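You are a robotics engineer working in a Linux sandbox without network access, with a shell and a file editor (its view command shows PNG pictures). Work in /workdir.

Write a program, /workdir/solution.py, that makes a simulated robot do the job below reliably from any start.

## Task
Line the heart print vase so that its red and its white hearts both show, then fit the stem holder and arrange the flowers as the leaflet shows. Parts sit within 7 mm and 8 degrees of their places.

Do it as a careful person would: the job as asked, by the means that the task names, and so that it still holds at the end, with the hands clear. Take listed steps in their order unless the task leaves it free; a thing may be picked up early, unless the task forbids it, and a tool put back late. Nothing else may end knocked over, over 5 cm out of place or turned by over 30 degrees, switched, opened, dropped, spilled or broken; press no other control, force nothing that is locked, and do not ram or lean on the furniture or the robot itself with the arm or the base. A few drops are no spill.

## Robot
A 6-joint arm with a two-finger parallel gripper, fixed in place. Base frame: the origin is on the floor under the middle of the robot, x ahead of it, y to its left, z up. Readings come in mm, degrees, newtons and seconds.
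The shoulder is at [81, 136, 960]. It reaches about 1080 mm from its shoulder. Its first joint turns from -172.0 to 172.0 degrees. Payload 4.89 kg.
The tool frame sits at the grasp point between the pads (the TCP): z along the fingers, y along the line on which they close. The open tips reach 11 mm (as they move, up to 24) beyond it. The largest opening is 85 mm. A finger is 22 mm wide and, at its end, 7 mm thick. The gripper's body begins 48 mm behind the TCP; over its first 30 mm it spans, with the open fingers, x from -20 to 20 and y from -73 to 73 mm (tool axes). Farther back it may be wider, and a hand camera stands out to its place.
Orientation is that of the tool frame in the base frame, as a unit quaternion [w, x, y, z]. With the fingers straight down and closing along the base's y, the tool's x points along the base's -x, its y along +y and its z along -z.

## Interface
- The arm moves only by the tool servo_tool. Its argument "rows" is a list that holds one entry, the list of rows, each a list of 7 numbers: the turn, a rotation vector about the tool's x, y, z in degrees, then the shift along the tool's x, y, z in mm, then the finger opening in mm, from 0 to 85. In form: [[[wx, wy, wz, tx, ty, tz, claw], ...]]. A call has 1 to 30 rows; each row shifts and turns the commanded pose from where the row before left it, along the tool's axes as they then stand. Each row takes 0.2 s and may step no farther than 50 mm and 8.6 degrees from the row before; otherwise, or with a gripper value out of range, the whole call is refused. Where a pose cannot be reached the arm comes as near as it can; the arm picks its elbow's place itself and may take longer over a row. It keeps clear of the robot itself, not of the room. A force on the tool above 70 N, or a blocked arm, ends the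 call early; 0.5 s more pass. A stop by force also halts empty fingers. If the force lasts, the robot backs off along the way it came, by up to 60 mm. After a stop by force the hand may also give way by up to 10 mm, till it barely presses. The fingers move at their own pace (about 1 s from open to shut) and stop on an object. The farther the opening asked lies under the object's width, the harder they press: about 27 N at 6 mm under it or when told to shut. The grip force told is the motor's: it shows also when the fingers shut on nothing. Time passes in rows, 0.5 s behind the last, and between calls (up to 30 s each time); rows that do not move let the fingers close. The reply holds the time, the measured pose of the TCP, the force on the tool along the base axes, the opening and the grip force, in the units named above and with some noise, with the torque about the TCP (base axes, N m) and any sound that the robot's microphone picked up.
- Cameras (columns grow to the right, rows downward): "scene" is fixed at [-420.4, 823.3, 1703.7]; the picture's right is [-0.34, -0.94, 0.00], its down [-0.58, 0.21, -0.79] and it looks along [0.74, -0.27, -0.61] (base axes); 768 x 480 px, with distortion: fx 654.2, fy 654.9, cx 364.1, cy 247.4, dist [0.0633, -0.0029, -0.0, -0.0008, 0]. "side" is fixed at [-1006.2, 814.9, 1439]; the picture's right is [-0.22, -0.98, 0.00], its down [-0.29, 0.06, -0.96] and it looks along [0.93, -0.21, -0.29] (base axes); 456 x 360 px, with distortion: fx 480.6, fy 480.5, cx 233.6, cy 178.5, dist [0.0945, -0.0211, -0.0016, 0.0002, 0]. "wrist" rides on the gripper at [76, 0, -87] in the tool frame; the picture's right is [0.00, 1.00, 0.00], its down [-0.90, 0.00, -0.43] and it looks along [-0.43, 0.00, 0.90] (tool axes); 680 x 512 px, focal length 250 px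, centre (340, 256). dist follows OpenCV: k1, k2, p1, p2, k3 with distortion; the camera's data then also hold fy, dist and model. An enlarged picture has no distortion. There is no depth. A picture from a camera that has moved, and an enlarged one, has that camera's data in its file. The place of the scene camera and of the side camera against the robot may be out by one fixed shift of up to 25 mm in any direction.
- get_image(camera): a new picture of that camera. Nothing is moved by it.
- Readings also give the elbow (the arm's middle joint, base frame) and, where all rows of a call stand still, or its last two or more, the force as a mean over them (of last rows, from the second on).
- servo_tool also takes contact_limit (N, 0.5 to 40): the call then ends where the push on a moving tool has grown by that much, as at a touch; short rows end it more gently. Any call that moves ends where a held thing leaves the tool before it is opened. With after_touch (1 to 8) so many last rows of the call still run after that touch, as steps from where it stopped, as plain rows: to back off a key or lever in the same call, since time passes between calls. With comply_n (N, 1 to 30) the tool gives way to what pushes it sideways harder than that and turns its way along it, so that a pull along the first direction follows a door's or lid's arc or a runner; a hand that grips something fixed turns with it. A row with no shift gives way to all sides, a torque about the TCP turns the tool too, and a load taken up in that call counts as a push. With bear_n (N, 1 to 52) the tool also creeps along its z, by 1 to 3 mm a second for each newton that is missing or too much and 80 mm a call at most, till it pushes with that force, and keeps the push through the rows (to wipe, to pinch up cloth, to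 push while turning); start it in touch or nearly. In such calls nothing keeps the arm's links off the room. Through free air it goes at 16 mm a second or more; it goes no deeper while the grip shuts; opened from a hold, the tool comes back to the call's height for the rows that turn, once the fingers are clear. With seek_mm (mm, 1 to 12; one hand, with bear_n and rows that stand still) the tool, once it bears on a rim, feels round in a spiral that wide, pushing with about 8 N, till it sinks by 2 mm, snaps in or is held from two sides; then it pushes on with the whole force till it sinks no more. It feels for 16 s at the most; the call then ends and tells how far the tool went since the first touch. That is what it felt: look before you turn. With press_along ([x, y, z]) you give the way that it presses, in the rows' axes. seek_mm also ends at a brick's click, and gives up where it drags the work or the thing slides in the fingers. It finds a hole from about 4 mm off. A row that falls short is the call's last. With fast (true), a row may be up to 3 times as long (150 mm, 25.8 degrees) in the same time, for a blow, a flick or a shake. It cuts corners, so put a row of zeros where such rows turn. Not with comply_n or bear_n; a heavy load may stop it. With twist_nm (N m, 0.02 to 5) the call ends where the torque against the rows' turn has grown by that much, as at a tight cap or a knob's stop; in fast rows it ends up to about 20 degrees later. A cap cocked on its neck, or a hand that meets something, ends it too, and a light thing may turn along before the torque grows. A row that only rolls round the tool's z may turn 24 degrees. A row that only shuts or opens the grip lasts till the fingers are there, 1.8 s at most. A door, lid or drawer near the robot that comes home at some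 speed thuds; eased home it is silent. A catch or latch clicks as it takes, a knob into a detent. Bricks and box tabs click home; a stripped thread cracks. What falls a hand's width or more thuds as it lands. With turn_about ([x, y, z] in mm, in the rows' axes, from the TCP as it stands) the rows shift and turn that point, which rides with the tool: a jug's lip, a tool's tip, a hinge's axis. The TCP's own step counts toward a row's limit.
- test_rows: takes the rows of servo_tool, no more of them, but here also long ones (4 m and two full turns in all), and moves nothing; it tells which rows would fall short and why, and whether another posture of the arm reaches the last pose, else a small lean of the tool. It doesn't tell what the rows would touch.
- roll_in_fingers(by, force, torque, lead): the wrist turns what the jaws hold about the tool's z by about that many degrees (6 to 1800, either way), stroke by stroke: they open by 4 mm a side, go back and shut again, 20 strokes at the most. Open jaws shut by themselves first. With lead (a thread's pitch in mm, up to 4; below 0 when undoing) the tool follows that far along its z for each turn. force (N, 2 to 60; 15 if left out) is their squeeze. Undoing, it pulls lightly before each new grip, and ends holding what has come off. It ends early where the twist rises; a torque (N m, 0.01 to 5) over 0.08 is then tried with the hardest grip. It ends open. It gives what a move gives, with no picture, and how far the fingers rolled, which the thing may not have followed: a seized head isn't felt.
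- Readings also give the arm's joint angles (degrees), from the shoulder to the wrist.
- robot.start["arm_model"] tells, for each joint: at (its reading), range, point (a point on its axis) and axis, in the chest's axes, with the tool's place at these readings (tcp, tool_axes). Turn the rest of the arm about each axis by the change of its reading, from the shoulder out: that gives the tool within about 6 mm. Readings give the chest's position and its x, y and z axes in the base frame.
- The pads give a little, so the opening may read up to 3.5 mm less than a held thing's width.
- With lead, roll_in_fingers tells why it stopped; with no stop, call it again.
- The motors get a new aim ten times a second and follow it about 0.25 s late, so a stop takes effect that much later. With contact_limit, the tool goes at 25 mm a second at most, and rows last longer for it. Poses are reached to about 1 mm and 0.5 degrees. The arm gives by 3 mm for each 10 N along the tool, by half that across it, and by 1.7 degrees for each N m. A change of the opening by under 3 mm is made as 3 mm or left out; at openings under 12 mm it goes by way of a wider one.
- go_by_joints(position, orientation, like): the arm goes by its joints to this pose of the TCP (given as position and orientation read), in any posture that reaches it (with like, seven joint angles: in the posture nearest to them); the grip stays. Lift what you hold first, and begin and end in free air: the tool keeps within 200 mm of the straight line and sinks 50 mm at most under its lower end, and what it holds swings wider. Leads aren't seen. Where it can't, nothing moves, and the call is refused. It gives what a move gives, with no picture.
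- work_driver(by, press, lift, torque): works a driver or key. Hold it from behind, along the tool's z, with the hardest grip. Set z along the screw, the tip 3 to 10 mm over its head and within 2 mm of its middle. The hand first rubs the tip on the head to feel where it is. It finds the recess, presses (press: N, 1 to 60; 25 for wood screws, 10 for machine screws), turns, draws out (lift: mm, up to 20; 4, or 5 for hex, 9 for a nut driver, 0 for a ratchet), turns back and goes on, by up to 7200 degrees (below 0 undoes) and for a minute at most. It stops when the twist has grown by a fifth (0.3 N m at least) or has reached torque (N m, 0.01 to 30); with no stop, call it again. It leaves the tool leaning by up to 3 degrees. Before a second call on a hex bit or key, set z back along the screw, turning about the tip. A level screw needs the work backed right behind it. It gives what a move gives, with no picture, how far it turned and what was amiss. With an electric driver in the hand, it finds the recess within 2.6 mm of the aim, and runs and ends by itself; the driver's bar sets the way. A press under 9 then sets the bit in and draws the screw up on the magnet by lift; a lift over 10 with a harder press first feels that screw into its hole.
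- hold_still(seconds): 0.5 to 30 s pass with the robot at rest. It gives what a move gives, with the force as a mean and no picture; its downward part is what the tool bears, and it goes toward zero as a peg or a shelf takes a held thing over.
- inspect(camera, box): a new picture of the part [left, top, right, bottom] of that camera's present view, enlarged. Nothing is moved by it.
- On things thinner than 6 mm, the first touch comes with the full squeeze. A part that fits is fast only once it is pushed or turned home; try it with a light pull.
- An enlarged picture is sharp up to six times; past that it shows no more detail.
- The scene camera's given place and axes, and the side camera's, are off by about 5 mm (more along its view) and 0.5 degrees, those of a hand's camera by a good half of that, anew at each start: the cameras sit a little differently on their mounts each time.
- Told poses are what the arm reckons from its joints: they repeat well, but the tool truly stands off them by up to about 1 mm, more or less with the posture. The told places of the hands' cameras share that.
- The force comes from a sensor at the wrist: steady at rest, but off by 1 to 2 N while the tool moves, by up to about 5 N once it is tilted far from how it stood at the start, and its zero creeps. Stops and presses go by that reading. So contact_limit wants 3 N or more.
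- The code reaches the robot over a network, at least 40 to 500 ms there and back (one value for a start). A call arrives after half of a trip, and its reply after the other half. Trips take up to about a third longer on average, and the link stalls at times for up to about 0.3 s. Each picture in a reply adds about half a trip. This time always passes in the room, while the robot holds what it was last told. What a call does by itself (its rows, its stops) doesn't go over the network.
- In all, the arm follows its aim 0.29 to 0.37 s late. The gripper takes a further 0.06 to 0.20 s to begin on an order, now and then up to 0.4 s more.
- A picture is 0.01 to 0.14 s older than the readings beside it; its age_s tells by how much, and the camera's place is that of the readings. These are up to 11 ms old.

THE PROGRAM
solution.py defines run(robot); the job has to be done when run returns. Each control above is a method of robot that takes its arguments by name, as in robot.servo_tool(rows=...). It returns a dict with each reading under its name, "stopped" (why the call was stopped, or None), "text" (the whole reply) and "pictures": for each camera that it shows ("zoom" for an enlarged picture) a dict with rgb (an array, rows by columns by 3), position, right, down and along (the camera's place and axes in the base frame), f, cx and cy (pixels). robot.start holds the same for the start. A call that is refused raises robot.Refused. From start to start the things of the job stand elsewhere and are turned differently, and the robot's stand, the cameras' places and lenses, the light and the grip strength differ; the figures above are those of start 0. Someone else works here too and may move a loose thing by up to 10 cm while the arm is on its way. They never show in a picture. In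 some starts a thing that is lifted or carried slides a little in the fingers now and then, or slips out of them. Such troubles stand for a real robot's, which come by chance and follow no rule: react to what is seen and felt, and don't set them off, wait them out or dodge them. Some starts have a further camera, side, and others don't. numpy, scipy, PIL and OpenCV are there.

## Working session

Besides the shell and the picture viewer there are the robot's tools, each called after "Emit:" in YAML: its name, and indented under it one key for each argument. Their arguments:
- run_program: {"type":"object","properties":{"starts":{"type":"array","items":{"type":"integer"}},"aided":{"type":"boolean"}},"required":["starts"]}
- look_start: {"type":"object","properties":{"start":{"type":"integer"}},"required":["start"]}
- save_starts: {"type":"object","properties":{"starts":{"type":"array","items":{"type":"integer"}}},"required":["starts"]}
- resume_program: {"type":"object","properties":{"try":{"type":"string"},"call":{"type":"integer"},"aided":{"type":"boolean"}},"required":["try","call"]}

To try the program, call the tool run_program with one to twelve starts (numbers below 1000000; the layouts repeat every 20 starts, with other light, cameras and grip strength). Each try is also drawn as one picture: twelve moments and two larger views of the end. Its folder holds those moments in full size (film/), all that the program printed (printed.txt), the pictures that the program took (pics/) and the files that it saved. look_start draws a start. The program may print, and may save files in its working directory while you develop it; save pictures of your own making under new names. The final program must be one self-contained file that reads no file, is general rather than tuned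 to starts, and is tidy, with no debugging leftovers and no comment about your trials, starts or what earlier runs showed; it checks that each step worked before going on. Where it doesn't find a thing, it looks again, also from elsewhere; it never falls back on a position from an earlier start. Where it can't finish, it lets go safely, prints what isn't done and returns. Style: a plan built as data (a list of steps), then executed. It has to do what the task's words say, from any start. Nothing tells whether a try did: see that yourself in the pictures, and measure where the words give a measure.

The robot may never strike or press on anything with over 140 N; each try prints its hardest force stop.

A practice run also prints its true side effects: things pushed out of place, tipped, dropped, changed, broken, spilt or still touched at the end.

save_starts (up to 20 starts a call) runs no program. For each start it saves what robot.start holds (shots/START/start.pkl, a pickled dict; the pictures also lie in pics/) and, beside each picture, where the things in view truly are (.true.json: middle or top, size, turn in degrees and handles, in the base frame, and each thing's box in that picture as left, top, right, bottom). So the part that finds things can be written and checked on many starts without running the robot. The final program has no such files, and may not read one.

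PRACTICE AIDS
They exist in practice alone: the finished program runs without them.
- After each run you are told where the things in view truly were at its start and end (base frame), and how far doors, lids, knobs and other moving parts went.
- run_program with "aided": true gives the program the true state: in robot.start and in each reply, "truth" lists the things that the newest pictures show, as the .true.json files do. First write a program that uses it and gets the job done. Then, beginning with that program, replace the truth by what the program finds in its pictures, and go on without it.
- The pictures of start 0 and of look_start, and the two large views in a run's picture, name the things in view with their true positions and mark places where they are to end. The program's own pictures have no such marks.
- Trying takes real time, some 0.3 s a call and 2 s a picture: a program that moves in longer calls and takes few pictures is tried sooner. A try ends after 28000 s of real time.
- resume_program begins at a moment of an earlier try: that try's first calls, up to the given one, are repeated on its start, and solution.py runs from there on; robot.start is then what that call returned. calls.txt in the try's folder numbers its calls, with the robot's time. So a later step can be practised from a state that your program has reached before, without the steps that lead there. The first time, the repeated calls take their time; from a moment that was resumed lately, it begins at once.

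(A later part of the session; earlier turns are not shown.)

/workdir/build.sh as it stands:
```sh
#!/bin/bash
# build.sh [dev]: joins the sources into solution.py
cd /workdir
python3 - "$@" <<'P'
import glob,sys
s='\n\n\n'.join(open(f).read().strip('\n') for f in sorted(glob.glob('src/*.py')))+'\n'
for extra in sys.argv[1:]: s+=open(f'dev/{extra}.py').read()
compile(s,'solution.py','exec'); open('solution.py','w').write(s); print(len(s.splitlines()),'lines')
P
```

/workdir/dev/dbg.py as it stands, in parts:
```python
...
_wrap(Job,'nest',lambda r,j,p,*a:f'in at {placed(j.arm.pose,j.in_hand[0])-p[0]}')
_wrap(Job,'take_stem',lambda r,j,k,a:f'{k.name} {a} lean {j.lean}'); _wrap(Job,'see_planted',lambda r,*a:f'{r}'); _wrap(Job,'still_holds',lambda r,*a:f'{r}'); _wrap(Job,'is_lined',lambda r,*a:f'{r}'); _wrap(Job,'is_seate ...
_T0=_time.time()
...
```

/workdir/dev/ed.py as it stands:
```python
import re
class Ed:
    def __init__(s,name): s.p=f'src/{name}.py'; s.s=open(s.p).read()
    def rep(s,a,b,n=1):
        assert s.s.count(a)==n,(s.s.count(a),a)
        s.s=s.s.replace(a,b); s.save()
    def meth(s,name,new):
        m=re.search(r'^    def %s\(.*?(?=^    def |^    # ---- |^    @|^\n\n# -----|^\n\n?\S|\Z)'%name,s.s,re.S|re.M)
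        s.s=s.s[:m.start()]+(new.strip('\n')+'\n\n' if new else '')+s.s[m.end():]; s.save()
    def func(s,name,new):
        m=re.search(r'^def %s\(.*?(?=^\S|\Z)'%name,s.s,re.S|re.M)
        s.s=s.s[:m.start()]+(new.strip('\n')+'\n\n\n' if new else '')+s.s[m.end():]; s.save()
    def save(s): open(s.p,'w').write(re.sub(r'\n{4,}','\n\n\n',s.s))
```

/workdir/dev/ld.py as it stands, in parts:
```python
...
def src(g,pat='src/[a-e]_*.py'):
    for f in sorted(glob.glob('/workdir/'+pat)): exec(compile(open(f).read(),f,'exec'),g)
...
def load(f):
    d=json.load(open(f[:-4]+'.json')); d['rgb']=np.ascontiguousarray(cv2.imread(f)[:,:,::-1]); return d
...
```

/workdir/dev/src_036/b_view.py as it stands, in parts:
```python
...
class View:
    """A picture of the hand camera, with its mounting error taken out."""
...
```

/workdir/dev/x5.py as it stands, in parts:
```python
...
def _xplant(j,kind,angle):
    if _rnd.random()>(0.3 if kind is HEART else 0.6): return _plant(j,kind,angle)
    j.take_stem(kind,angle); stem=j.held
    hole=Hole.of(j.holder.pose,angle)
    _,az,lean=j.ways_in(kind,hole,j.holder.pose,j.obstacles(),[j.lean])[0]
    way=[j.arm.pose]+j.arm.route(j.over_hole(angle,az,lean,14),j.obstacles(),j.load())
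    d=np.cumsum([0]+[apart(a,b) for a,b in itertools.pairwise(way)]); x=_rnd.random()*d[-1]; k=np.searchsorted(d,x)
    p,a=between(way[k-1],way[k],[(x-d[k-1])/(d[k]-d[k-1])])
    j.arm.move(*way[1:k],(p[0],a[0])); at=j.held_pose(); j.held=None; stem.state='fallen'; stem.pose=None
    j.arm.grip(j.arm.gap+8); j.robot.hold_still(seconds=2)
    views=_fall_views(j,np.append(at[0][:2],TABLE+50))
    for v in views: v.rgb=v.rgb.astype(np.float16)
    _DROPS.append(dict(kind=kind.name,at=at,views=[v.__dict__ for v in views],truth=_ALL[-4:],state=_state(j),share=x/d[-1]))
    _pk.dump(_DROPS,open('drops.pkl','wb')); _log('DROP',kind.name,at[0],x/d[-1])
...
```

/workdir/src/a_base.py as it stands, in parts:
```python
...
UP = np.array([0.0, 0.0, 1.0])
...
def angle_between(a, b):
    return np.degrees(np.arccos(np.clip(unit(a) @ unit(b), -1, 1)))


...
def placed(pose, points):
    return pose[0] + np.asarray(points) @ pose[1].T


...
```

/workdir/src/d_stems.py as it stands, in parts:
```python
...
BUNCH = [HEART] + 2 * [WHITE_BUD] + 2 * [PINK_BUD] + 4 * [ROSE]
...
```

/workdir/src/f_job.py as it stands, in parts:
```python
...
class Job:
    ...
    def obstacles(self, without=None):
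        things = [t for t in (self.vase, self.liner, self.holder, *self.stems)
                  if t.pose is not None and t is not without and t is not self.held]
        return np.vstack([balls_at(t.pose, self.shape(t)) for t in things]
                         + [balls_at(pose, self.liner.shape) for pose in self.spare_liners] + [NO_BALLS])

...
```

```bash
cd /workdir && cat > dev/t30.py <<'E'
import sys; sys.path.insert(0,'dev')
from ld import *
src(globals(),'src/*.py')
np.set_printoptions(precision=0,suppress=True)
UV=np.array([[1,1,0],[-1,1,0],[0,0,2**.5]])/2**.5
def drops(pat):
    for f in sorted(glob.glob(f'runs/{pat}*/drops.pkl')):
        known=[]
        for i,d in enumerate(pickle.load(open(f,'rb'))):
            vs=[]
            for x in d['views']:
                v=View.__new__(View); v.__dict__.update(x); v.rgb=v.rgb.astype(np.float32); vs.append(v)
            ts={tuple(t['centre']):t for c,T in d['truth'] for t in T if t['name']==d['kind'] and 'centre' in t}
            stems=[(x[1],x[2]) for x in d['state'][0]['stems'][1]]
            K={k.name:k for k in BUNCH}
            mids=[placed(s['pose'],K[n].length/2*UP) for n,s in stems if s['pose'] is not None]+known
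            new=[t for c,t in ts.items() if min([np.linalg.norm(np.array(c)-m) for m in mids]+[99])>12]
            d.update(views=vs,new=new,name=f.split('/')[1][9:]+f'.{i}',kind=K[d['kind']],stems=[(K[n],s) for n,s in stems],old=list(known))
            known+= [np.array(t['centre']) for t in new]
            yield d
if __name__=='__main__':
  for d in drops('038'):
    print(d['name'],d['kind'].name[:5],f"{d['share']:.2f}",UV@d['at'][0],'->',*[f"{UV@t['centre']} tilt {t['tilt']:.0f} dist {np.linalg.norm((t['centre']-d['at'][0])[:2]):.0f};" for t in d['new']])
E
python3 dev/t30.py
```

```text
1.0 heart 0.04 [ 884. -123.  826.] -> [ 849. -167.  805.] tilt 87 dist 57;
1.1 white 0.54 [833. -54. 953.] -> [ 892. -161.    9.] tilt 84 dist 122;
1.2 pink  0.29 [775. -80. 873.] -> [240. -66.  68.] tilt 180 dist 535;
1.3 red r 0.95 [901. 110. 947.] -> [919. 117. 771.] tilt 84 dist 20;
1.4 red r 0.04 [ 853. -185.  824.] -> [ 808. -232.  797.] tilt 104 dist 65;
1.5 red r 0.73 [816.  39. 968.] -> [ 798. -284.  788.] tilt 97 dist 324;
2.0 heart 0.04 [ 888. -110.  826.] -> [ 858. -110.  805.] tilt 87 dist 29;
2.1 white 0.54 [831.  68. 902.] -> [822. 113. 769.] tilt 84 dist 46;
2.2 pink  0.29 [804. -74. 831.] -> [ 485. -272.    9.] tilt 84 dist 375;
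2.3 red r 0.95 [880. 161. 940.] -> [762. 134. 771.] tilt 84 dist 120;
2.4 red r 0.04 [885. -30. 831.] -> [854.  11. 771.] tilt 84 dist 51;
2.5 red r 0.73 [822.  76. 930.] -> [771. -66. 884.] tilt 180 dist 151;
4.0 white 0.59 [788. -46. 950.] -> [-204.  503.    9.] tilt 84 dist 1133;
4.1 white 0.16 [762.   3. 849.] -> [307. -27.   9.] tilt 84 dist 456;
4.2 pink  0.12 [744. -68. 842.] -> [705. -94. 769.] tilt 84 dist 47;
4.3 red r 0.15 [ 783. -145.  841.] -> [ 815. -153.  810.] tilt 84 dist 34;
4.4 red r 0.56 [824.  48. 910.] -> [793.  66. 771.] tilt 84 dist 35;
4.5 red r 0.80 [ 753.  124. 1007.] -> [246. 107.  40.] tilt 107 dist 507;
5.0 heart 0.04 [ 885. -103.  825.] -> [ 875. -161.  812.] tilt 92 dist 58;
5.1 white 0.54 [829.  28. 937.] -> [889. -40. 814.] tilt 135 dist 91;
5.2 pink  0.29 [833. -86. 892.] -> [923. -33. 799.] tilt 115 dist 104;
5.3 red r 0.95 [871.  86. 937.] -> [955. -43. 826.] tilt 134 dist 155;
5.4 red r 0.04 [888. -45. 830.] -> [681. 180. 765.] tilt 80 dist 306;
5.5 red r 0.73 [828.  -1. 916.] -> [955. -83.  11.] tilt 84 dist 151;
6.0 heart 0.86 [879.  95. 989.] -> [897.  94. 976.] tilt 19 dist 18;
6.1 white 0.37 [793.  17. 891.] -> [812.  30. 769.] tilt 84 dist 23;
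6.2 pink  0.62 [796.  36. 940.] -> [267. -24.   9.] tilt 84 dist 532;
6.3 pink  0.50 [783. -49. 842.] -> [639. -37.   9.] tilt 84 dist 144;
7.0 white 0.15 [767.   3. 843.] -> [ 768. -417.    9.] tilt 84 dist 420;
7.1 pink  0.37 [777.  32. 920.] -> [ 899. -251.    9.] tilt 84 dist 308;
7.2 pink  0.20 [779. -43. 870.] -> [  32. -448.    9.] tilt 84 dist 850;
7.3 red r 0.68 [1022.   66. 1034.] -> [926. 156. 771.] tilt 84 dist 131;
7.4 red r 0.98 [864.  79. 929.] -> [690. 117. 771.] tilt 84 dist 178;
7.5 red r 0.83 [838. 123. 950.] -> [805. 118. 771.] tilt 84 dist 33;
7.6 red r 0.51 [837.  41. 914.] -> [823.  71.  11.] tilt 84 dist 33;
```

```bash
cd /workdir && python3 - <<'E'
import sys; sys.path.insert(0,'dev')
from ed import Ed
e=Ed('f_job')
e.rep("self.held, self.in_hand, self.lean, self.sure = None, None, None, False","self.held, self.in_hand, self.sure = None, None, False")
e.rep('stem.state, self.lean = "taken", lean','stem.state = "taken"')
e.rep("self.obstacles(), [self.lean])[0]","self.obstacles(),\n                                            [angle_between(-self.in_hand[1][:, 2], UP)])[0]")
E
sed -i "s/lean {j.lean}/lean {angle_between(-j.in_hand[1][:,2],UP):.0f}/" dev/dbg.py; sed -i "s/\[j.lean\]/[angle_between(-j.in_hand[1][:,2],UP)]/" dev/x5.py; ./build.sh dbg
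```

```text
1667 lines
```

Emit:
run_program:
  starts: [61,62,63,64,65,66,67,68,69,70,71,72]

```text
start 61: the program ran to its end; ended at 459 s after 269 calls; force stops 0; side effects: none; picture: runs/039_start61/film.png
truly, at the start (base frame, mm): heart print vase middle [535.0, 692.0, 833.0], turned 30.0 degrees; pink card liner middle [404.0, 818.0, 831.0], turned -45.0 degrees; stem holder middle [329.0, 743.0, 796.0], turned -45.0 degrees; heart pick middle [709.0, 531.0, 864.0], turned -60.0 degrees; red rose middle [670.0, 597.0, 848.0], turned -60.0 degrees; white rosebud middle [563.0, 532.0, 831.0], turned -60.0 degrees; red rose middle [745.0, 466.0, 848.0], turned -60.0 degrees; pink rosebud middle [601.0, 470.0, 831.0], turned -60.0 degrees; red rose middle [617.0, 566.0, 848.0], turned -60.0 degrees; white rosebud middle [638.0, 405.0, 831.0], turned -60.0 degrees; red rose middle [691.0, 435.0, 848.0], turned -60.0 degrees; pink rosebud middle [653.0, 500.0, 831.0], turned -60.0 degrees; red card liner middle [240.0, 829.0, 831.0], turned -45.0 degrees
truly, at the end (base frame, mm): heart print vase middle [535.0, 692.0, 833.0], turned 30.0 degrees; pink card liner middle [534.0, 693.0, 836.0], turned -47.0 degrees; stem holder middle [535.0, 693.0, 903.0], turned -37.0 degrees; heart pick middle [537.0, 693.0, 994.0], turned -37.0 degrees; red rose middle [507.0, 658.0, 960.0], turned -114.0 degrees; white rosebud middle [497.0, 687.0, 944.0], turned -48.0 degrees; red rose middle [499.0, 718.0, 960.0], turned -91.0 degrees; pink rosebud middle [530.0, 731.0, 944.0], turned -120.0 degrees; red rose middle [570.0, 667.0, 960.0], turned -20.0 degrees; white rosebud middle [573.0, 699.0, 944.0], turned 24.0 degrees; red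 rose middle [561.0, 728.0, 960.0], turned -40.0 degrees; pink rosebud middle [539.0, 654.0, 944.0], turned -98.0 degrees
truly, parts that move: butterfly box flap turns from 0 (shut) to 95 (open) degrees: -0 at the start, -0 to -0 on the way, -0 at the end; easel strut turns from 0 (shut) to 45 (open) degrees: 45.2 at the start, 45.2 to 45.2 on the way, 45.2 at the end
All done.

start 62: the program ran to its end; ended at 534 s after 420 calls; force stops 0; side effects: none; picture: runs/039_start62/film.png
truly, at the start (base frame, mm): heart print vase middle [485.0, 709.0, 833.0], turned 29.0 degrees; pink card liner middle [396.0, 821.0, 831.0], turned -42.0 degrees; stem holder middle [325.0, 742.0, 796.0], turned -42.0 degrees; heart pick middle [707.0, 539.0, 864.0], turned -48.0 degrees; red rose middle [655.0, 595.0, 847.0], turned -48.0 degrees; white rosebud middle [564.0, 511.0, 831.0], turned -48.0 degrees; red rose middle [756.0, 484.0, 847.0], turned -48.0 degrees; pink rosebud middle [613.0, 457.0, 831.0], turned -48.0 degrees; red rose middle [609.0, 554.0, 848.0], turned -48.0 degrees; white rosebud middle [663.0, 401.0, 831.0], turned -48.0 degrees; red rose middle [709.0, 441.0, 848.0], turned -48.0 degrees; pink rosebud middle [658.0, 497.0, 831.0], turned -48.0 degrees
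truly, at the end (base frame, mm): heart print vase middle [485.0, 709.0, 833.0], turned 29.0 degrees; pink card liner middle [485.0, 709.0, 836.0], turned -41.0 degrees; stem holder middle [485.0, 709.0, 903.0], turned -34.0 degrees; heart pick middle [793.0, 582.0, 845.0], turned -58.0 degrees; red rose middle [655.0, 595.0, 847.0], turned -48.0 degrees; white rosebud middle [564.0, 511.0, 831.0], turned -48.0 degrees; red rose middle [756.0, 484.0, 847.0], turned -48.0 degrees; pink rosebud middle [613.0, 457.0, 831.0], turned -48.0 degrees; red rose middle [609.0, 554.0, 848.0], turned -48.0 degrees; white rosebud middle [663.0, 401.0, 831.0], turned -48.0 degrees; red rose middle [709.0, 441.0, 848.0], turned -48.0 degrees; pink rosebud middle [658.0, 497.0, 831.0], turned -48.0 degrees; leaflet middle [751.0, 703.0, 893.0], turned -43.0 degrees; stem block middle [659.0, 497.0, 780.0], turned -48.0 degrees; string art plaque middle [1050.0, 476.0, 918.0], turned -142.0 degrees; butterfly box flap middle [1037.0, 525.0, 816.0], turned to -0.0 degrees (shut 0.0, open 95.0)
truly, parts that move: butterfly box flap turns from 0 (shut) to 95 (open) degrees: -0 at the start, -0 to -0 on the way, -0 at the end
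Trying to fit the stem holder: it slipped out of the fingers.
Trying to put the heart pick in the middle hole: the heart pick does not go into its hole.
Trying to put the heart pick in the middle hole: the heart pick does not go into its hole.
Trying to put the heart pick in the middle hole: the heart pick does not go into its hole.
Trying to put the heart pick in the middle hole: the heart pick does not go into its hole.
Trying to put the heart pick in the middle hole: the heart pick does not go into its hole.
Trying to put the heart pick in the middle hole: the heart pick does not go into its hole.
Not done: put the heart pick in the middle hole; square the heart with the holes; put a white rosebud in the hole at 45 degrees; put a white rosebud in the hole at 225 degrees; put a pink rosebud in the hole at 135 degrees; put a pink rosebud in the hole at 315 degrees; put a red rose in the hole at 90 degrees; put a red rose in the hole at 0 degrees; put a red rose in the hole at 180 degrees; put a red rose in the hole at 270 degrees; take the hand clear

start 63: the program ran to its end; ended at 428 s after 286 calls; force stops 0; side effects: none; picture: runs/039_start63/film.png
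truly, at the start (base frame, mm): heart print vase middle [560.0, 692.0, 833.0], turned 44.0 degrees; pink card liner middle [424.0, 788.0, 831.0], turned -49.0 degrees; stem holder middle [344.0, 719.0, 796.0], turned -49.0 degrees; heart pick middle [680.0, 545.0, 864.0], turned -46.0 degrees; red rose middle [626.0, 599.0, 847.0], turned -46.0 degrees; white rosebud middle [537.0, 511.0, 831.0], turned -46.0 degrees; red rose middle [731.0, 492.0, 847.0], turned -46.0 degrees; pink rosebud middle [589.0, 459.0, 830.0], turned -46.0 degrees; red rose middle [582.0, 556.0, 848.0], turned -46.0 degrees; white rosebud middle [641.0, 405.0, 831.0], turned -46.0 degrees; red rose middle [685.0, 447.0, 848.0], turned -46.0 degrees; pink rosebud middle [632.0, 501.0, 831.0], turned -46.0 degrees; stem block middle [633.0, 502.0, 780.0], turned -46.0 degrees
truly, at the end (base frame, mm): heart print vase middle [561.0, 692.0, 833.0], turned 45.0 degrees; pink card liner middle [561.0, 692.0, 836.0], turned -49.0 degrees; stem holder middle [561.0, 692.0, 903.0], turned -37.0 degrees; heart pick middle [564.0, 692.0, 994.0], turned -40.0 degrees; red rose middle [525.0, 717.0, 960.0], turned -130.0 degrees; white rosebud middle [599.0, 698.0, 944.0], turned 23.0 degrees; red rose middle [533.0, 658.0, 960.0], turned -80.0 degrees; pink rosebud middle [557.0, 730.0, 944.0], turned -94.0 degrees; red rose middle [587.0, 727.0, 960.0], turned -39.0 degrees; white rosebud middle [523.0, 685.0, 944.0], turned -49.0 degrees; red rose middle [595.0, 664.0, 960.0], turned 7.0 degrees; pink rosebud middle [565.0, 654.0, 944.0], turned 21.0 degrees
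truly, parts that move: butterfly box flap turns from 0 (shut) to 95 (open) degrees: -0 at the start, -0 to -0 on the way, -0 at the end
All done.

start 64: the program ran to its end; ended at 414 s after 265 calls; force stops 0; side effects: none; picture: runs/039_start64/film.png
truly, at the start (base frame, mm): heart print vase middle [479.0, 668.0, 833.0], turned 56.0 degrees; pink card liner middle [383.0, 839.0, 831.0], turned -44.0 degrees; stem holder middle [309.0, 763.0, 796.0], turned -44.0 degrees; heart pick middle [704.0, 527.0, 864.0], turned -54.0 degrees; red rose middle [658.0, 588.0, 847.0], turned -54.0 degrees; white rosebud middle [559.0, 514.0, 831.0], turned -54.0 degrees; red rose middle [747.0, 467.0, 847.0], turned -54.0 degrees; pink rosebud middle [603.0, 454.0, 830.0], turned -54.0 degrees; red rose middle [609.0, 552.0, 848.0], turned -54.0 degrees; white rosebud middle [647.0, 393.0, 830.0], turned -54.0 degrees; red rose middle [696.0, 430.0, 848.0], turned -54.0 degrees; pink rosebud middle [652.0, 491.0, 831.0], turned -54.0 degrees; stem block middle [653.0, 491.0, 780.0], turned -54.0 degrees
truly, at the end (base frame, mm): heart print vase middle [479.0, 668.0, 833.0], turned 56.0 degrees; pink card liner middle [480.0, 667.0, 836.0], turned -45.0 degrees; stem holder middle [480.0, 667.0, 903.0], turned -35.0 degrees; heart pick middle [480.0, 667.0, 994.0], turned -35.0 degrees; red rose middle [454.0, 632.0, 960.0], turned -90.0 degrees; white rosebud middle [442.0, 660.0, 944.0], turned -46.0 degrees; red rose middle [444.0, 692.0, 960.0], turned -69.0 degrees; pink rosebud middle [472.0, 705.0, 944.0], turned -120.0 degrees; red rose middle [515.0, 641.0, 960.0], turned 5.0 degrees; white rosebud middle [518.0, 672.0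, 944.0], turned 56.0 degrees; red rose middle [505.0, 702.0, 960.0], turned -30.0 degrees; pink rosebud middle [485.0, 629.0, 944.0], turned -96.0 degrees
truly, parts that move: butterfly box flap turns from 0 (shut) to 95 (open) degrees: -0 at the start, -0 to -0 on the way, -0 at the end; easel strut turns from 0 (shut) to 45 (open) degrees: 45.2 at the start, 45.2 to 45.2 on the way, 45.2 at the end
All done.

start 65: the program ran to its end; ended at 370 s after 277 calls; force stops 0; side effects: none; picture: runs/039_start65/film.png
truly, at the start (base frame, mm): heart print vase middle [533.0, 653.0, 833.0], turned 39.0 degrees; pink card liner middle [416.0, 848.0, 831.0], turned -38.0 degrees; stem holder middle [350.0, 765.0, 796.0], turned -38.0 degrees; heart pick middle [703.0, 546.0, 864.0], turned -40.0 degrees; red rose middle [644.0, 594.0, 847.0], turned -40.0 degrees; white rosebud middle [565.0, 498.0, 831.0], turned -40.0 degrees; red rose middle [760.0, 498.0, 847.0], turned -40.0 degrees; pink rosebud middle [622.0, 451.0, 830.0], turned -40.0 degrees; red rose middle [605.0, 548.0, 848.0], turned -40.0 degrees; white rosebud middle [679.0, 403.0, 831.0], turned -40.0 degrees; red rose middle [718.0, 449.0, 848.0], turned -40.0 degrees; pink rosebud middle [661.0, 498.0, 831.0], turned -40.0 degrees
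truly, at the end (base frame, mm): heart print vase middle [533.0, 653.0, 833.0], turned 39.0 degrees; pink card liner middle [532.0, 652.0, 836.0], turned -41.0 degrees; stem holder middle [533.0, 652.0, 903.0], turned -38.0 degrees; heart pick middle [535.0, 653.0, 994.0], turned -38.0 degrees; red rose middle [498.0, 679.0, 960.0], turned -134.0 degrees; white rosebud middle [571.0, 657.0, 944.0], turned 43.0 degrees; red rose middle [506.0, 618.0, 960.0], turned 31.0 degrees; pink rosebud middle [528.0, 691.0, 944.0], turned -99.0 degrees; red rose middle [559.0, 687.0, 960.0], turned -42.0 degrees; white rosebud middle [495.0, 648.0, 944.0], turned -49.0 degrees; red rose middle [566.0, 624.0, 960.0], turned 26.0 degrees; pink rosebud middle [536.0, 614.0, 944.0], turned 24.0 degrees
truly, parts that move: butterfly box flap turns from 0 (shut) to 95 (open) degrees: -0 at the start, -0 to -0 on the way, -0 at the end; easel strut turns from 0 (shut) to 45 (open) degrees: 45.2 at the start, 45.2 to 45.2 on the way, 45.2 at the end
All done.

start 66: the program ran to its end; ended at 908 s after 580 calls; force stops 0; side effects: none; picture: runs/039_start66/film.png
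truly, at the start (base frame, mm): heart print vase middle [537.0, 662.0, 833.0], turned 27.0 degrees; pink card liner middle [401.0, 841.0, 831.0], turned -33.0 degrees; stem holder middle [343.0, 752.0, 796.0], turned -33.0 degrees; heart pick middle [699.0, 535.0, 864.0], turned -44.0 degrees; red rose middle [643.0, 588.0, 847.0], turned -44.0 degrees; white rosebud middle [558.0, 498.0, 831.0], turned -44.0 degrees; red rose middle [751.0, 483.0, 847.0], turned -44.0 degrees; pink rosebud middle [610.0, 447.0, 831.0], turned -44.0 degrees; red rose middle [600.0, 544.0, 848.0], turned -44.0 degrees; white rosebud middle [664.0, 395.0, 831.0], turned -44.0 degrees; red rose middle [707.0, 438.0, 848.0], turned -44.0 degrees; pink rosebud middle [653.0, 490.0, 831.0], turned -44.0 degrees
truly, at the end (base frame, mm): heart print vase middle [537.0, 662.0, 833.0], turned 27.0 degrees; pink card liner middle [536.0, 662.0, 835.0], turned -39.0 degrees; stem holder middle [537.0, 663.0, 903.0], turned -39.0 degrees; heart pick middle [536.0, 665.0, 994.0], turned -39.0 degrees; red rose middle [502.0, 689.0, 960.0], turned -138.0 degrees; white rosebud middle [575.0, 667.0, 944.0], turned 43.0 degrees; red rose middle [509.0, 629.0, 960.0], turned 31.0 degrees; pink rosebud middle [534.0, 701.0, 944.0], turned -99.0 degrees; red rose middle [565.0, 697.0, 960.0], turned -53.0 degrees; white rosebud middle [499.0, 658.0, 944.0], turned -44.0 degrees; red rose middle [570.0, 634.0, 960.0], turned 8.0 degrees; pink rosebud middle [540.0, 625.0, 944.0], turned 36.0 degrees
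truly, parts that move: butterfly box flap turns from 0 (shut) to 95 (open) degrees: -0 at the start, -0 to -0 on the way, -0 at the end
Trying to put the heart pick in the middle hole: the heart pick does not go into its hole.
Trying to put the heart pick in the middle hole: the heart pick does not go into its hole.
Trying to put the heart pick in the middle hole: the heart pick does not go into its hole.
Trying to put the heart pick in the middle hole: the heart pick does not go into its hole.
Trying to put the heart pick in the middle hole: the heart pick does not go into its hole.
All done.

start 67: the program ran to its end; ended at 313 s after 215 calls; force stops 0; side effects: none; picture: runs/039_start67/film.png
truly, at the start (base frame, mm): heart print vase middle [528.0, 685.0, 833.0], turned 50.0 degrees; pink card liner middle [401.0, 814.0, 831.0], turned -48.0 degrees; stem holder middle [322.0, 743.0, 796.0], turned -48.0 degrees; heart pick middle [695.0, 521.0, 864.0], turned -57.0 degrees; red rose middle [652.0, 585.0, 847.0], turned -57.0 degrees; white rosebud middle [549.0, 516.0, 831.0], turned -57.0 degrees; red rose middle [734.0, 459.0, 847.0], turned -57.0 degrees; pink rosebud middle [589.0, 454.0, 830.0], turned -57.0 degrees; red rose middle [601.0, 552.0, 848.0], turned -57.0 degrees; white rosebud middle [630.0, 392.0, 830.0], turned -57.0 degrees; red rose middle [681.0, 425.0, 848.0], turned -57.0 degrees; pink rosebud middle [640.0, 488.0, 831.0], turned -57.0 degrees
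truly, at the end (base frame, mm): heart print vase middle [529.0, 685.0, 833.0], turned 50.0 degrees; pink card liner middle [587.0, 757.0, 917.0], turned -45.0 degrees; stem holder middle [322.0, 743.0, 796.0], turned -48.0 degrees; heart pick middle [695.0, 521.0, 864.0], turned -57.0 degrees; red rose middle [652.0, 585.0, 847.0], turned -57.0 degrees; white rosebud middle [549.0, 516.0, 831.0], turned -57.0 degrees; red rose middle [734.0, 459.0, 847.0], turned -57.0 degrees; pink rosebud middle [589.0, 454.0, 830.0], turned -57.0 degrees; red rose middle [601.0, 552.0, 848.0], turned -57.0 degrees; white rosebud middle [630.0, 392.0, 830.0], turned -57.0 degrees; red rose middle [681.0, 425.0, 848.0], turned -57.0 degrees; pink rosebud middle [640.0, 488.0, 831.0], turned -57.0 degrees; red card liner middle [237.0, 834.0, 831.0], turned -48.0 degrees; white card liner middle [317.0, 906.0, 831.0], turned -48.0 degrees; liner board middle [319.0, 824.0, 764.0], turned -48.0 degrees; teaspoon middle [605.0, 951.0, 767.0], turned 47.0 degrees
Trying to line the vase with the pink liner: the pink liner is not seen in the fingers.
Trying to line the vase with the pink liner: the pink liner is not seen in the fingers.
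Trying to line the vase with the pink liner: the pink liner was not found.
Trying to line the vase with the pink liner: the pink liner was not found.
Trying to line the vase with the pink liner: the pink liner was not found.
Trying to line the vase with the pink liner: the pink liner was not found.
Not done: line the vase with the pink liner; fit the stem holder; put the heart pick in the middle hole; square the heart with the holes; put a white rosebud in the hole at 45 degrees; put a white rosebud in the hole at 225 degrees; put a pink rosebud in the hole at 135 degrees; put a pink rosebud in the hole at 315 degrees; put a red rose in the hole at 90 degrees; put a red rose in the hole at 0 degrees; put a red rose in the hole at 180 degrees; put a red rose in the hole at 270 degrees; take the hand clear

start 68: the program ran to its end; ended at 479 s after 268 calls; force stops 0; side effects: none; picture: runs/039_start68/film.png
truly, at the start (base frame, mm): heart print vase middle [554.0, 676.0, 833.0], turned 59.0 degrees; pink card liner middle [421.0, 787.0, 831.0], turned -48.0 degrees; stem holder middle [343.0, 716.0, 796.0], turned -48.0 degrees; heart pick middle [705.0, 533.0, 864.0], turned -52.0 degrees; red rose middle [657.0, 592.0, 847.0], turned -52.0 degrees; white rosebud middle [560.0, 515.0, 831.0], turned -52.0 degrees; red rose middle [750.0, 475.0, 847.0], turned -52.0 degrees; pink rosebud middle [606.0, 456.0, 830.0], turned -52.0 degrees; red rose middle [609.0, 555.0, 848.0], turned -52.0 degrees; white rosebud middle [653.0, 397.0, 830.0], turned -52.0 degrees; red rose middle [700.0, 436.0, 848.0], turned -52.0 degrees; pink rosebud middle [654.0, 495.0, 831.0], turned -52.0 degrees
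truly, at the end (base frame, mm): heart print vase middle [554.0, 676.0, 833.0], turned 59.0 degrees; pink card liner middle [554.0, 676.0, 836.0], turned -58.0 degrees; stem holder middle [554.0, 675.0, 903.0], turned -38.0 degrees; heart pick middle [553.0, 678.0, 994.0], turned -38.0 degrees; red rose middle [518.0, 701.0, 960.0], turned -114.0 degrees; white rosebud middle [592.0, 679.0, 944.0], turned 47.0 degrees; red rose middle [526.0, 642.0, 960.0], turned -85.0 degrees; pink rosebud middle [548.0, 713.0, 944.0], turned -121.0 degrees; red rose middle [581.0, 710.0, 960.0], turned -52.0 degrees; white rosebud middle [516.0, 670.0, 944.0], turned -58.0 degrees; red rose middle [588.0, 647.0, 960.0], turned 5.0 degrees; pink rosebud middle [558.0, 637.0, 944.0], turned 22.0 degrees
truly, parts that move: butterfly box flap turns from 0 (shut) to 95 (open) degrees: -0 at the start, -0 to -0 on the way, -0 at the end
All done.

start 69: the program ran to its end; ended at 407 s after 281 calls; force stops 0; side effects: none; picture: runs/039_start69/film.png
truly, at the start (base frame, mm): heart print vase middle [552.0, 660.0, 833.0], turned 51.0 degrees; pink card liner middle [388.0, 834.0, 831.0], turned -49.0 degrees; stem holder middle [308.0, 765.0, 796.0], turned -49.0 degrees; heart pick middle [697.0, 527.0, 864.0], turned -56.0 degrees; red rose middle [653.0, 590.0, 847.0], turned -56.0 degrees; white rosebud middle [551.0, 519.0, 831.0], turned -56.0 degrees; red rose middle [738.0, 466.0, 847.0], turned -56.0 degrees; pink rosebud middle [593.0, 458.0, 831.0], turned -56.0 degrees; red rose middle [603.0, 556.0, 848.0], turned -56.0 degrees; white rosebud middle [635.0, 397.0, 831.0], turned -56.0 degrees; red rose middle [685.0, 430.0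, 848.0], turned -56.0 degrees; pink rosebud middle [643.0, 492.0, 831.0], turned -56.0 degrees
truly, at the end (base frame, mm): heart print vase middle [552.0, 660.0, 833.0], turned 51.0 degrees; pink card liner middle [552.0, 660.0, 836.0], turned -50.0 degrees; stem holder middle [552.0, 660.0, 903.0], turned -41.0 degrees; heart pick middle [549.0, 660.0, 994.0], turned -41.0 degrees; red rose middle [522.0, 627.0, 960.0], turned -165.0 degrees; white rosebud middle [514.0, 656.0, 944.0], turned -59.0 degrees; red rose middle [518.0, 687.0, 960.0], turned -84.0 degrees; pink rosebud middle [548.0, 698.0, 944.0], turned -111.0 degrees; red rose middle [585.0, 631.0, 960.0], turned -46.0 degrees; white rosebud middle [590.0, 662.0, 944.0], turned 42.0 degrees; red rose middle [579.0, 694.0, 960.0], turned -50.0 degrees; pink rosebud middle [553.0, 621.0, 944.0], turned -100.0 degrees
truly, parts that move: butterfly box flap turns from 0 (shut) to 95 (open) degrees: -0 at the start, -0 to -0 on the way, -0 at the end
All done.

start 70: the program ran to its end; ended at 473 s after 279 calls; force stops 0; side effects: none; picture: runs/039_start70/film.png
truly, at the start (base frame, mm): heart print vase middle [481.0, 692.0, 833.0], turned 22.0 degrees; pink card liner middle [394.0, 807.0, 831.0], turned -49.0 degrees; stem holder middle [314.0, 737.0, 796.0], turned -49.0 degrees; heart pick middle [677.0, 539.0, 864.0], turned -31.0 degrees; red rose middle [611.0, 577.0, 847.0], turned -31.0 degrees; white rosebud middle [549.0, 470.0, 831.0], turned -31.0 degrees; red rose middle [740.0, 500.0, 847.0], turned -31.0 degrees; pink rosebud middle [612.0, 433.0, 831.0], turned -31.0 degrees; red rose middle [580.0, 525.0, 848.0], turned -31.0 degrees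; white rosebud middle [676.0, 394.0, 831.0], turned -31.0 degrees; red rose middle [708.0, 446.0, 848.0], turned -31.0 degrees; pink rosebud middle [643.0, 485.0, 831.0], turned -31.0 degrees
truly, at the end (base frame, mm): heart print vase middle [481.0, 692.0, 833.0], turned 22.0 degrees; pink card liner middle [480.0, 691.0, 836.0], turned -44.0 degrees; stem holder middle [481.0, 691.0, 903.0], turned -33.0 degrees; heart pick middle [478.0, 690.0, 994.0], turned -33.0 degrees; red rose middle [443.0, 714.0, 960.0], turned -71.0 degrees; white rosebud middle [518.0, 699.0, 944.0], turned 58.0 degrees; red rose middle [457.0, 654.0, 960.0], turned 40.0 degrees; pink rosebud middle [472.0, 729.0, 944.0], turned -94.0 degrees; red rose middle [504.0, 728.0, 960.0], turned 3.0 degrees; white rosebud middle [443.0, 682.0, 944.0], turned -64.0 degrees; red rose middle [516.0, 666.0, 960.0], turned 34.0 degrees; pink rosebud middle [488.0, 654.0, 944.0], turned 27.0 degrees
truly, parts that move: butterfly box flap turns from 0 (shut) to 95 (open) degrees: -0 at the start, -0 to -0 on the way, -0 at the end
All done.

start 71: the program ran to its end; ended at 492 s after 262 calls; force stops 0; side effects: none; picture: runs/039_start71/film.png
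truly, at the start (base frame, mm): heart print vase middle [517.0, 645.0, 833.0], turned 43.0 degrees; pink card liner middle [401.0, 827.0, 831.0], turned -37.0 degrees; stem holder middle [337.0, 742.0, 796.0], turned -37.0 degrees; heart pick middle [675.0, 549.0, 864.0], turned -30.0 degrees; red rose middle [608.0, 587.0, 847.0], turned -30.0 degrees; white rosebud middle [548.0, 478.0, 831.0], turned -30.0 degrees; red rose middle [739.0, 513.0, 847.0], turned -30.0 degrees; pink rosebud middle [611.0, 442.0, 831.0], turned -30.0 degrees; red rose middle [577.0, 533.0, 848.0], turned -30.0 degrees; white rosebud middle [677.0, 405.0, 831.0], turned -30.0 degrees; red rose middle [707.0, 457.0, 848.0], turned -30.0 degrees; pink rosebud middle [642.0, 495.0, 831.0], turned -30.0 degrees
truly, at the end (base frame, mm): heart print vase middle [518.0, 644.0, 833.0], turned 46.0 degrees; pink card liner middle [518.0, 644.0, 835.0], turned -40.0 degrees; stem holder middle [518.0, 644.0, 903.0], turned -40.0 degrees; heart pick middle [520.0, 644.0, 994.0], turned -40.0 degrees; red rose middle [483.0, 670.0, 960.0], turned -132.0 degrees; white rosebud middle [556.0, 648.0, 944.0], turned 52.0 degrees; red rose middle [491.0, 609.0, 960.0], turned 37.0 degrees; pink rosebud middle [513.0, 682.0, 944.0], turned -93.0 degrees; red rose middle [545.0, 678.0, 960.0], turned -53.0 degrees; white rosebud middle [480.0, 639.0, 944.0], turned -50.0 degrees; red rose middle [550.0, 614.0, 960.0], turned 13.0 degrees; pink rosebud middle [520.0, 605.0, 944.0], turned 19.0 degrees
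truly, parts that move: butterfly box flap turns from 0 (shut) to 95 (open) degrees: -0 at the start, -0 to -0 on the way, -0 at the end; easel strut turns from 0 (shut) to 45 (open) degrees: 45.2 at the start, 45.2 to 45.2 on the way, 45.2 at the end
All done.

start 72: the program ran to its end; ended at 406 s after 254 calls; force stops 0; side effects: none; picture: runs/039_start72/film.png
truly, at the start (base frame, mm): heart print vase middle [498.0, 663.0, 833.0], turned 21.0 degrees; pink card liner middle [433.0, 815.0, 831.0], turned -36.0 degrees; stem holder middle [370.0, 729.0, 796.0], turned -36.0 degrees; heart pick middle [700.0, 546.0, 864.0], turned -37.0 degrees; red rose middle [638.0, 592.0, 847.0], turned -37.0 degrees; white rosebud middle [564.0, 492.0, 831.0], turned -37.0 degrees; red rose middle [758.0, 502.0, 847.0], turned -37.0 degrees; pink rosebud middle [623.0, 448.0, 830.0], turned -37.0 degrees; red rose middle [601.0, 543.0, 848.0], turned -37.0 degrees; white rosebud middle [683.0, 403.0, 831.0], turned -37.0 degrees; red rose middle [720.0, 451.0, 848.0], turned -37.0 degrees; pink rosebud middle [660.0, 497.0, 831.0], turned -37.0 degrees
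truly, at the end (base frame, mm): heart print vase middle [498.0, 663.0, 833.0], turned 21.0 degrees; pink card liner middle [498.0, 663.0, 836.0], turned -35.0 degrees; stem holder middle [498.0, 664.0, 903.0], turned -37.0 degrees; heart pick middle [497.0, 666.0, 994.0], turned -37.0 degrees; red rose middle [462.0, 689.0, 960.0], turned -114.0 degrees; white rosebud middle [536.0, 670.0, 944.0], turned 48.0 degrees; red rose middle [471.0, 630.0, 960.0], turned -63.0 degrees; pink rosebud middle [492.0, 702.0, 944.0], turned -98.0 degrees; red rose middle [524.0, 699.0, 960.0], turned -26.0 degrees; white rosebud middle [461.0, 657.0, 944.0], turned -46.0 degrees; red rose middle [533.0, 637.0, 960.0], turned 23.0 degrees; pink rosebud middle [503.0, 626.0, 944.0], turned 29.0 degrees
truly, parts that move: butterfly box flap turns from 0 (shut) to 95 (open) degrees: -0 at the start, -0 to -0 on the way, -0 at the end
All done.
```

```bash
cd /workdir && python3 dev/summ.py 039 | sed 's/Trouble//g; s/the heart pick does not go into its hole/X/g; s/|0 o o o B//' | cut -c1-330; grep -n -B14 -A12 -m1 '!!!' runs/039_start67/log.txt | cut -c1-190
```

```text
039_start61  |1 lip0.44 n1(0.2,-1.0) |2 lip0.56 n1(-0.4,0.2) n1(0.0,-0.7) |3 B d38 |4 |5 F16 F15 d33 |6 d33 |7 d32 |8 d33 |9 H9? d46 |10 d33 |11 d33 |12 d33 |13
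039_start62  |1 lip0.44 n1(0.1,-0.3) |2 LEFT !!! Slipped('it slipped out of the fingers') |2 lip0.55 n1(-0.5,-0.1) n1(-0.3,0.0) |3 B F3 d-5 d-6 d-6 d-5 d-5 d-6 !!! ('X') |3 d-6 d-5 d-6 d-5 d-6 d-5 !!! ('X') |3 d-6 d-5 d-6 d-5 d-5 d-5 !!! ('X') |3 d-5 F3 d-5 d-5 d-5 d-6 d-5 !!! ('X') |3 d-5 d-5 d-5 d-4 d-5 d-5 !!! ('X') |3 d-5 d-
039_start63  |1 lip0.41 n5(-1.2,0.4) |2 lip0.48 n1(-0.6,-0.1) n4(0.1,0.4) |3 B F7 d37 |4 |5 d33 |6 d33 |7 d34 |8 H10 F10 d35 |9 H76 d44 |10 d33 |11 d33 |12 d33 |13
039_start64  |1 lip0.35 n1(-0.2,0.4) |2 lip0.54 n1(-0.4,-0.4) n1(0.1,-0.1) |3 B d37 |4 |5 d33 |6 d33 |7 d33 |8 F5 d35 |9 H62 d51 |10 d33 |11 d34 |12 d33 |13
039_start65  |1 lip0.35 n1(-0.3,0.9) |2 lip0.50 n1(0.2,-0.0) n1(-0.5,0.4) |3 B d38 |4 |5 d34 |6 d34 |7 d34 |8 d34 |9 d34 |10 H3 d34 |11 d35 |12 H7 H8 d34 |13
039_start66  |1 lip0.42 n1(0.4,-0.2) |2 lip0.49 n1(-0.6,-0.7) n1(-0.5,0.0) |3 B d-5 d-5 d-6 d-5 d-5 d-5 !!! ('X') |3 d-5 d-6 d-5 d-5 d-5 d-5 !!! ('X') |3 d-5 d-5 d-5 d-6 d-5 d-5 !!! ('X') |3 d-5 d-6 d-5 d-5 d-4 d-5 !!! ('X') |3 d-5 d-5 d-5 d-5 d-5 d-5 !!! ('X') |3 d-5 d-5 d-5 d-6 d-4 d32 |4 REGRIP |5 d33 |6 d33 |7 d33 |8 d33 |9 
039_start67  |1 lip0.43 !!! ('the pink liner is not seen in the fingers') |1 !!! ('the pink liner is not seen in the fingers') |1 o o o o o o o o o !!! ('the pink liner was not found') |1 o o o o o o o o o !!! ('the pink liner was not found') |1 o o o o o o o o o !!! ('the pink liner was not found') |1 o o o o o o o o o !!! ('th
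039_start68  |1 lip0.37 n2(-0.9,-1.1) |2 lip0.45 n1(-0.6,-0.5) n1(0.1,-0.1) |3 B d38 |4 |5 d33 |6 d33 |7 d33 |8 d33 |9 H1? d34 |10 d34 |11 H10 F10 d35 |12 d34 |13
039_start69  |1 lip0.31 n2(0.0,-0.3) |2 lip0.42 n1(-0.5,-0.8) n1(0.1,0.2) |3 B d-0 d37 |4 |5 d33 |6 d33 |7 d34 |8 d33 |9 H9? d5 F13? F15 d34 |10 d34 |11 d34 |12 d33 |13
039_start70  |1 lip0.28 n1(-0.1,0.3) |2 lip0.28 n1(-0.4,-1.0) n1(-0.3,0.6) |3 B d38 |4 REGRIP |5 H3 F3 d32 |6 d32 |7 d32 |8 d31 |9 d32 |10 H8 H7 d32 |11 d32 |12 H6 d32 |13
039_start71  |1 lip0.28 n1(0.4,0.7) |2 lip0.53 n1(-0.5,-0.4) n1(0.3,-0.1) |3 B d38 |4 |5 d34 |6 d34 |7 d34 |8 d33 |9 H74 d48 |10 d34 |11 d34 |12 d34 |13
039_start72  |1 lip0.33 n1(-0.1,-0.3) |2 lip0.44 n1(-0.3,-0.8) n1(0.9,0.2) |3 B d37 |4 |5 d33 |6 d33 |7 d33 |8 d32 |9 H10? d48 |10 d33 |11 H14 H16 d33 |12 d32 |13
151- 70   92.4 settle<nest<line_vase              1 [ 533.1  688.6 1029. ] F [-1.2  0.6 -1.8] g 70.3 3.8  
152- 71   93.4 settle<nest<line_vase              1 [ 534.   688.7 1028.9] F [-1.5  1.1 -1.7] g 70.3 3.4  
153- 72   95.3 feel<nest<line_vase                11 [ 534.2  689.  1023.4] F [-1.4  1.2 -1.1] g 70.3 3.4 stopped in row 6: the force on the tool changed by as much as was aske 
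154- 73        look<see_held_part<nest            inspect [169, 93, 507, 348]
155-       > fit liner_edges [ 533.   686.9 1030.8] d[ 0.3 -0.4  0.5] turn[ 0.2  0.4 -0.4] q=0.58 
156-       > fit liner_edges [ 531.1  683.  1032.5] d[-1.7 -4.3  2.2] turn[-0.7  2.  -1.7] q=0.67 
157-       > see_held_part in hand [  1.9  -1.8 -11. ] axis [-26.9  -1.2 -50.6] | at [ 531.1  683.  1032.5] mid [ 531.1  683.  1032.5] true [] 
158- 74   96.8 nest<line_vase                     1 [ 534.3  689.2 1028.3] F [-0.7  0.5 -1.8] g 70.3 3.2  
159- 75   97.9 settle<nest<line_vase              1 [ 534.8  693.4 1027.5] F [-1.   0.2 -2.1] g 70.3 3.8  
160- 76   99.0 settle<nest<line_vase              1 [ 534.6  693.4 1027. ] F [-1.1  0.2 -2.2] g 70.3 3.1  
161- 77  100.8 feel<nest<line_vase                11 [ 535.   693.4 1022.5] F [-1.2  1.5 -1.1] g 70.3 3.3 stopped in row 6: the force on the tool changed by as much as was aske 
162- 78        look<see_held_part<nest            inspect [158, 79, 514, 347]
163-       > fit liner_edges [ 533.2  686.9 1031.2] d[ 1.  -0.1 -0.3] turn[0.2 0.5 0.1] q=0.48 
164-       > fit liner_edges [ 530.7  684.1 1033. ] d[-1.4 -2.9  1.6] turn[-0.8  1.4 -1.3] q=0.54 
165:!!! Trouble('the pink liner is not seen in the fingers')
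166- 79  102.8 grip<recover                       3 [ 534.1  693.8 1022.6] F [-1.   1.  -1.6] g 70.3 3.8  
167- 80        look<see_held_part<still_holds     inspect [158, 79, 514, 347]
168-       > fit liner_edges [ 531.2  687.6 1032.1] d[-0.1  0.2  0.6] turn[ 0.   0.2 -0. ] q=0.51 
169-       > fit liner_edges [ 529.4  685.  1032.2] d[-1.8 -2.3  0.6] turn[-2.3  1.3  0.4] q=0.57 
170-       > see_held_part in hand [  4.2  -1.7 -13. ] axis [-29.1  -0.8 -49.3] | at [ 529.4  685.  1032.2] mid [ 529.4  685.  1032.2] true [] 
171-       > still_holds True 
172- 81  105.7 feel<recover                       8 [ 534.1  693.8 1062.5] F [-1.   0.2 -2.3] g 70.3 3.5  
173-=== step 1 line_vase [] after call 81 wall 137s cpu 11s
174-       > route [ 536.  695. 1047.] 
175- 82  106.8 travel<over_vase<line_vase         1 [ 535.1  694.7 1047.6] F [-1.6  1.1 -1.9] g 70.3 3.4  
176- 83        look<see_held_part<over_vase       inspect [135, 42, 535, 343]
177-       > fit liner_edges [ 530.1  685.6 1056.8] d[ 0.1 -0.1  0.2] turn[ 0.1 -0.3  0.4] q=0.46 
```

```bash
cd /workdir && for s in 62 66; do grep 'calibrate\|is_seated' runs/039_start$s/log.txt | cut -c1-120; grep -B22 -m2 'push_in depth' runs/039_start$s/log.txt | tail -22 | grep -v route | cut -c1-170; done
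```

```text
       > calibrate mount [ 1.7  2.  -4. ] [-0.2  0.1  0. ] holder [325.3 741.9 804. ] err 0.12 (0.7s)
       > is_seated False [-159.9   31.8 -100.9] (0.9s)
       > is_seated False [-160.4   31.6 -100.8] (0.9s)
       > is_seated True [ 0.6 -0.5  6.2] (0.7s)
 97  154.6 feel<push_in<plant                 8 [ 481.6  704.6 1132.4] F [-0.6  0.9 -0.1] g 49.6 24.5 stopped in row 3: the force on the tool changed by as much as was as
       > push_in depth -5.4 
 98  155.7 plant                              1 [ 481.5  704.8 1140.6] F [-0.5  0.5 -0.4] g 49.6 24.5  
 99  157.4 travel<see_held_stem<aim           4 [ 368.4  641.8 1132.8] F [-1.3  0.3 -0.6] g 49.6 24.2  
100        look<see_tip<see_held_stem         inspect [214, 89, 465, 277]
       > trace heart pick end[ 0.5 -0.  -1.9] head[ -0.2   0.  186. ] seen=1.00 
       > neck_shift -4.0 
       > neck_shift -4.6 
       > tip_seen [ 0.5 -0.2  0.6] 
       > see_held_stem in hand [ 98.    1.2 169.3] axis [-30.5  -0.1 -48.5] | at [371.6 648.4 937.3] mid [ 371.6  648.2 1037.8] true [] 
101  159.5 travel<aim<plant                   4 [ 481.7  703.2 1139.6] F [-1.5  0.6 -0.6] g 49.6 24.6  
102        look<aim<plant                     inspect [169, 24, 506, 278]
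       > fit holder_edges [485.7 709.7 911.5] d[0.2 0.  0.5] turn[ 0. -0.  0.] q=0.80 
       > fit holder_edges [485.7 709.7 911.5] d[0.4 0.2 0.5] turn[ 0.1 -0.   0.1] q=0.80 
103  161.0 settle<aim<plant                   1 [ 482.4  703.  1132.5] F [-0.9  0.6  1. ] g 49.6 24.8  
104  162.1 settle<aim<plant                   1 [ 482.1  702.8 1132.5] F [-0.6  0.5  2.3] g 49.6 24.9  
105  163.2 settle<aim<plant                   1 [ 482.3  702.5 1132.5] F [-0.5  0.6  5.2] g 49.6 24.7  
106  164.3 settle<aim<plant                   1 [ 481.   702.3 1132.5] F [-0.3  0.1  6.6] g 49.6 24.9  
107  165.8 feel<push_in<plant                 8 [ 481.2  702.6 1132.6] F [-0.6  0.5  0.6] g 49.6 24.7 stopped in row 3: the force on the tool changed by as much as was as
       > push_in depth -6.2 
       > calibrate mount [-0.2  1.2  3. ] [ 0. -0. -0.] holder [342.4 752.3 804.9] err 0.10 (0.7s)
       > is_seated False [-193.7   88.9 -100.7] (0.9s)
       > is_seated True [-1.3  0.2  7.4] (0.7s)
 84  153.0 settle<aim<plant                   1 [ 533.   658.7 1133.6] F [ 0.2 -0.9  2.2] g 49.6 24.6  
 85  154.6 feel<push_in<plant                 8 [ 532.6  659.3 1133.7] F [ 0.3 -0.8  1.8] g 49.6 24.6 stopped in row 3: the force on the tool changed by as much as was as
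       > push_in depth -5.6 
 86  155.8 plant                              1 [ 532.9  659.5 1142.1] F [ 0.1 -0.3  1.3] g 49.6 24.8  
 87  157.7 travel<see_held_stem<aim           4 [ 413.2  605.9 1133.4] F [-0.3 -0.8  1.1] g 49.6 24.9  
 88        look<see_tip<see_held_stem         inspect [212, 87, 471, 282]
       > trace heart pick end[ 0.2 -0.  -2.9] head[ -0.7   0.  186. ] seen=1.00 
       > neck_shift -4.2 
       > neck_shift -4.6 
       > tip_seen [ 0.1 -0.3  0.4] 
       > see_held_stem in hand [ 98.8   0.3 168.7] axis [-30.5   0.1 -48.5] | at [416.8 611.3 938. ] mid [ 416.7  611.2 1038.5] true [] 
 89  160.3 travel<aim<plant                   4 [ 534.1  659.  1141.8] F [ 0.1 -0.7  1.1] g 49.6 24.7  
 90        look<aim<plant                     inspect [163, 14, 519, 282]
       > fit holder_edges [535.5 663.6 913.2] d[-0.  -0.1  2.2] turn[ 0. -0.  0.] q=0.81 
       > fit holder_edges [535.5 663.6 913.1] d[ 0.2 -0.7  2.1] turn[0.  0.1 0.3] q=0.81 
 91  162.4 settle<aim<plant                   1 [ 531.9  658.3 1133.6] F [ 0.  -0.6  3. ] g 49.6 24.2  
 92  163.6 settle<aim<plant                   1 [ 531.9  658.  1133.6] F [ 0.  -0.6  4.6] g 49.6 24.5  
 93  164.9 settle<aim<plant                   1 [ 532.4  657.8 1133.6] F [-0.4 -0.8  6.1] g 49.6 25.0  
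 94  166.5 feel<push_in<plant                 8 [ 532.   657.4 1133.7] F [ 0.  -0.7  3. ] g 49.6 24.7 stopped in row 3: the force on the tool changed by as much as was as
       > push_in depth -5.8 
```

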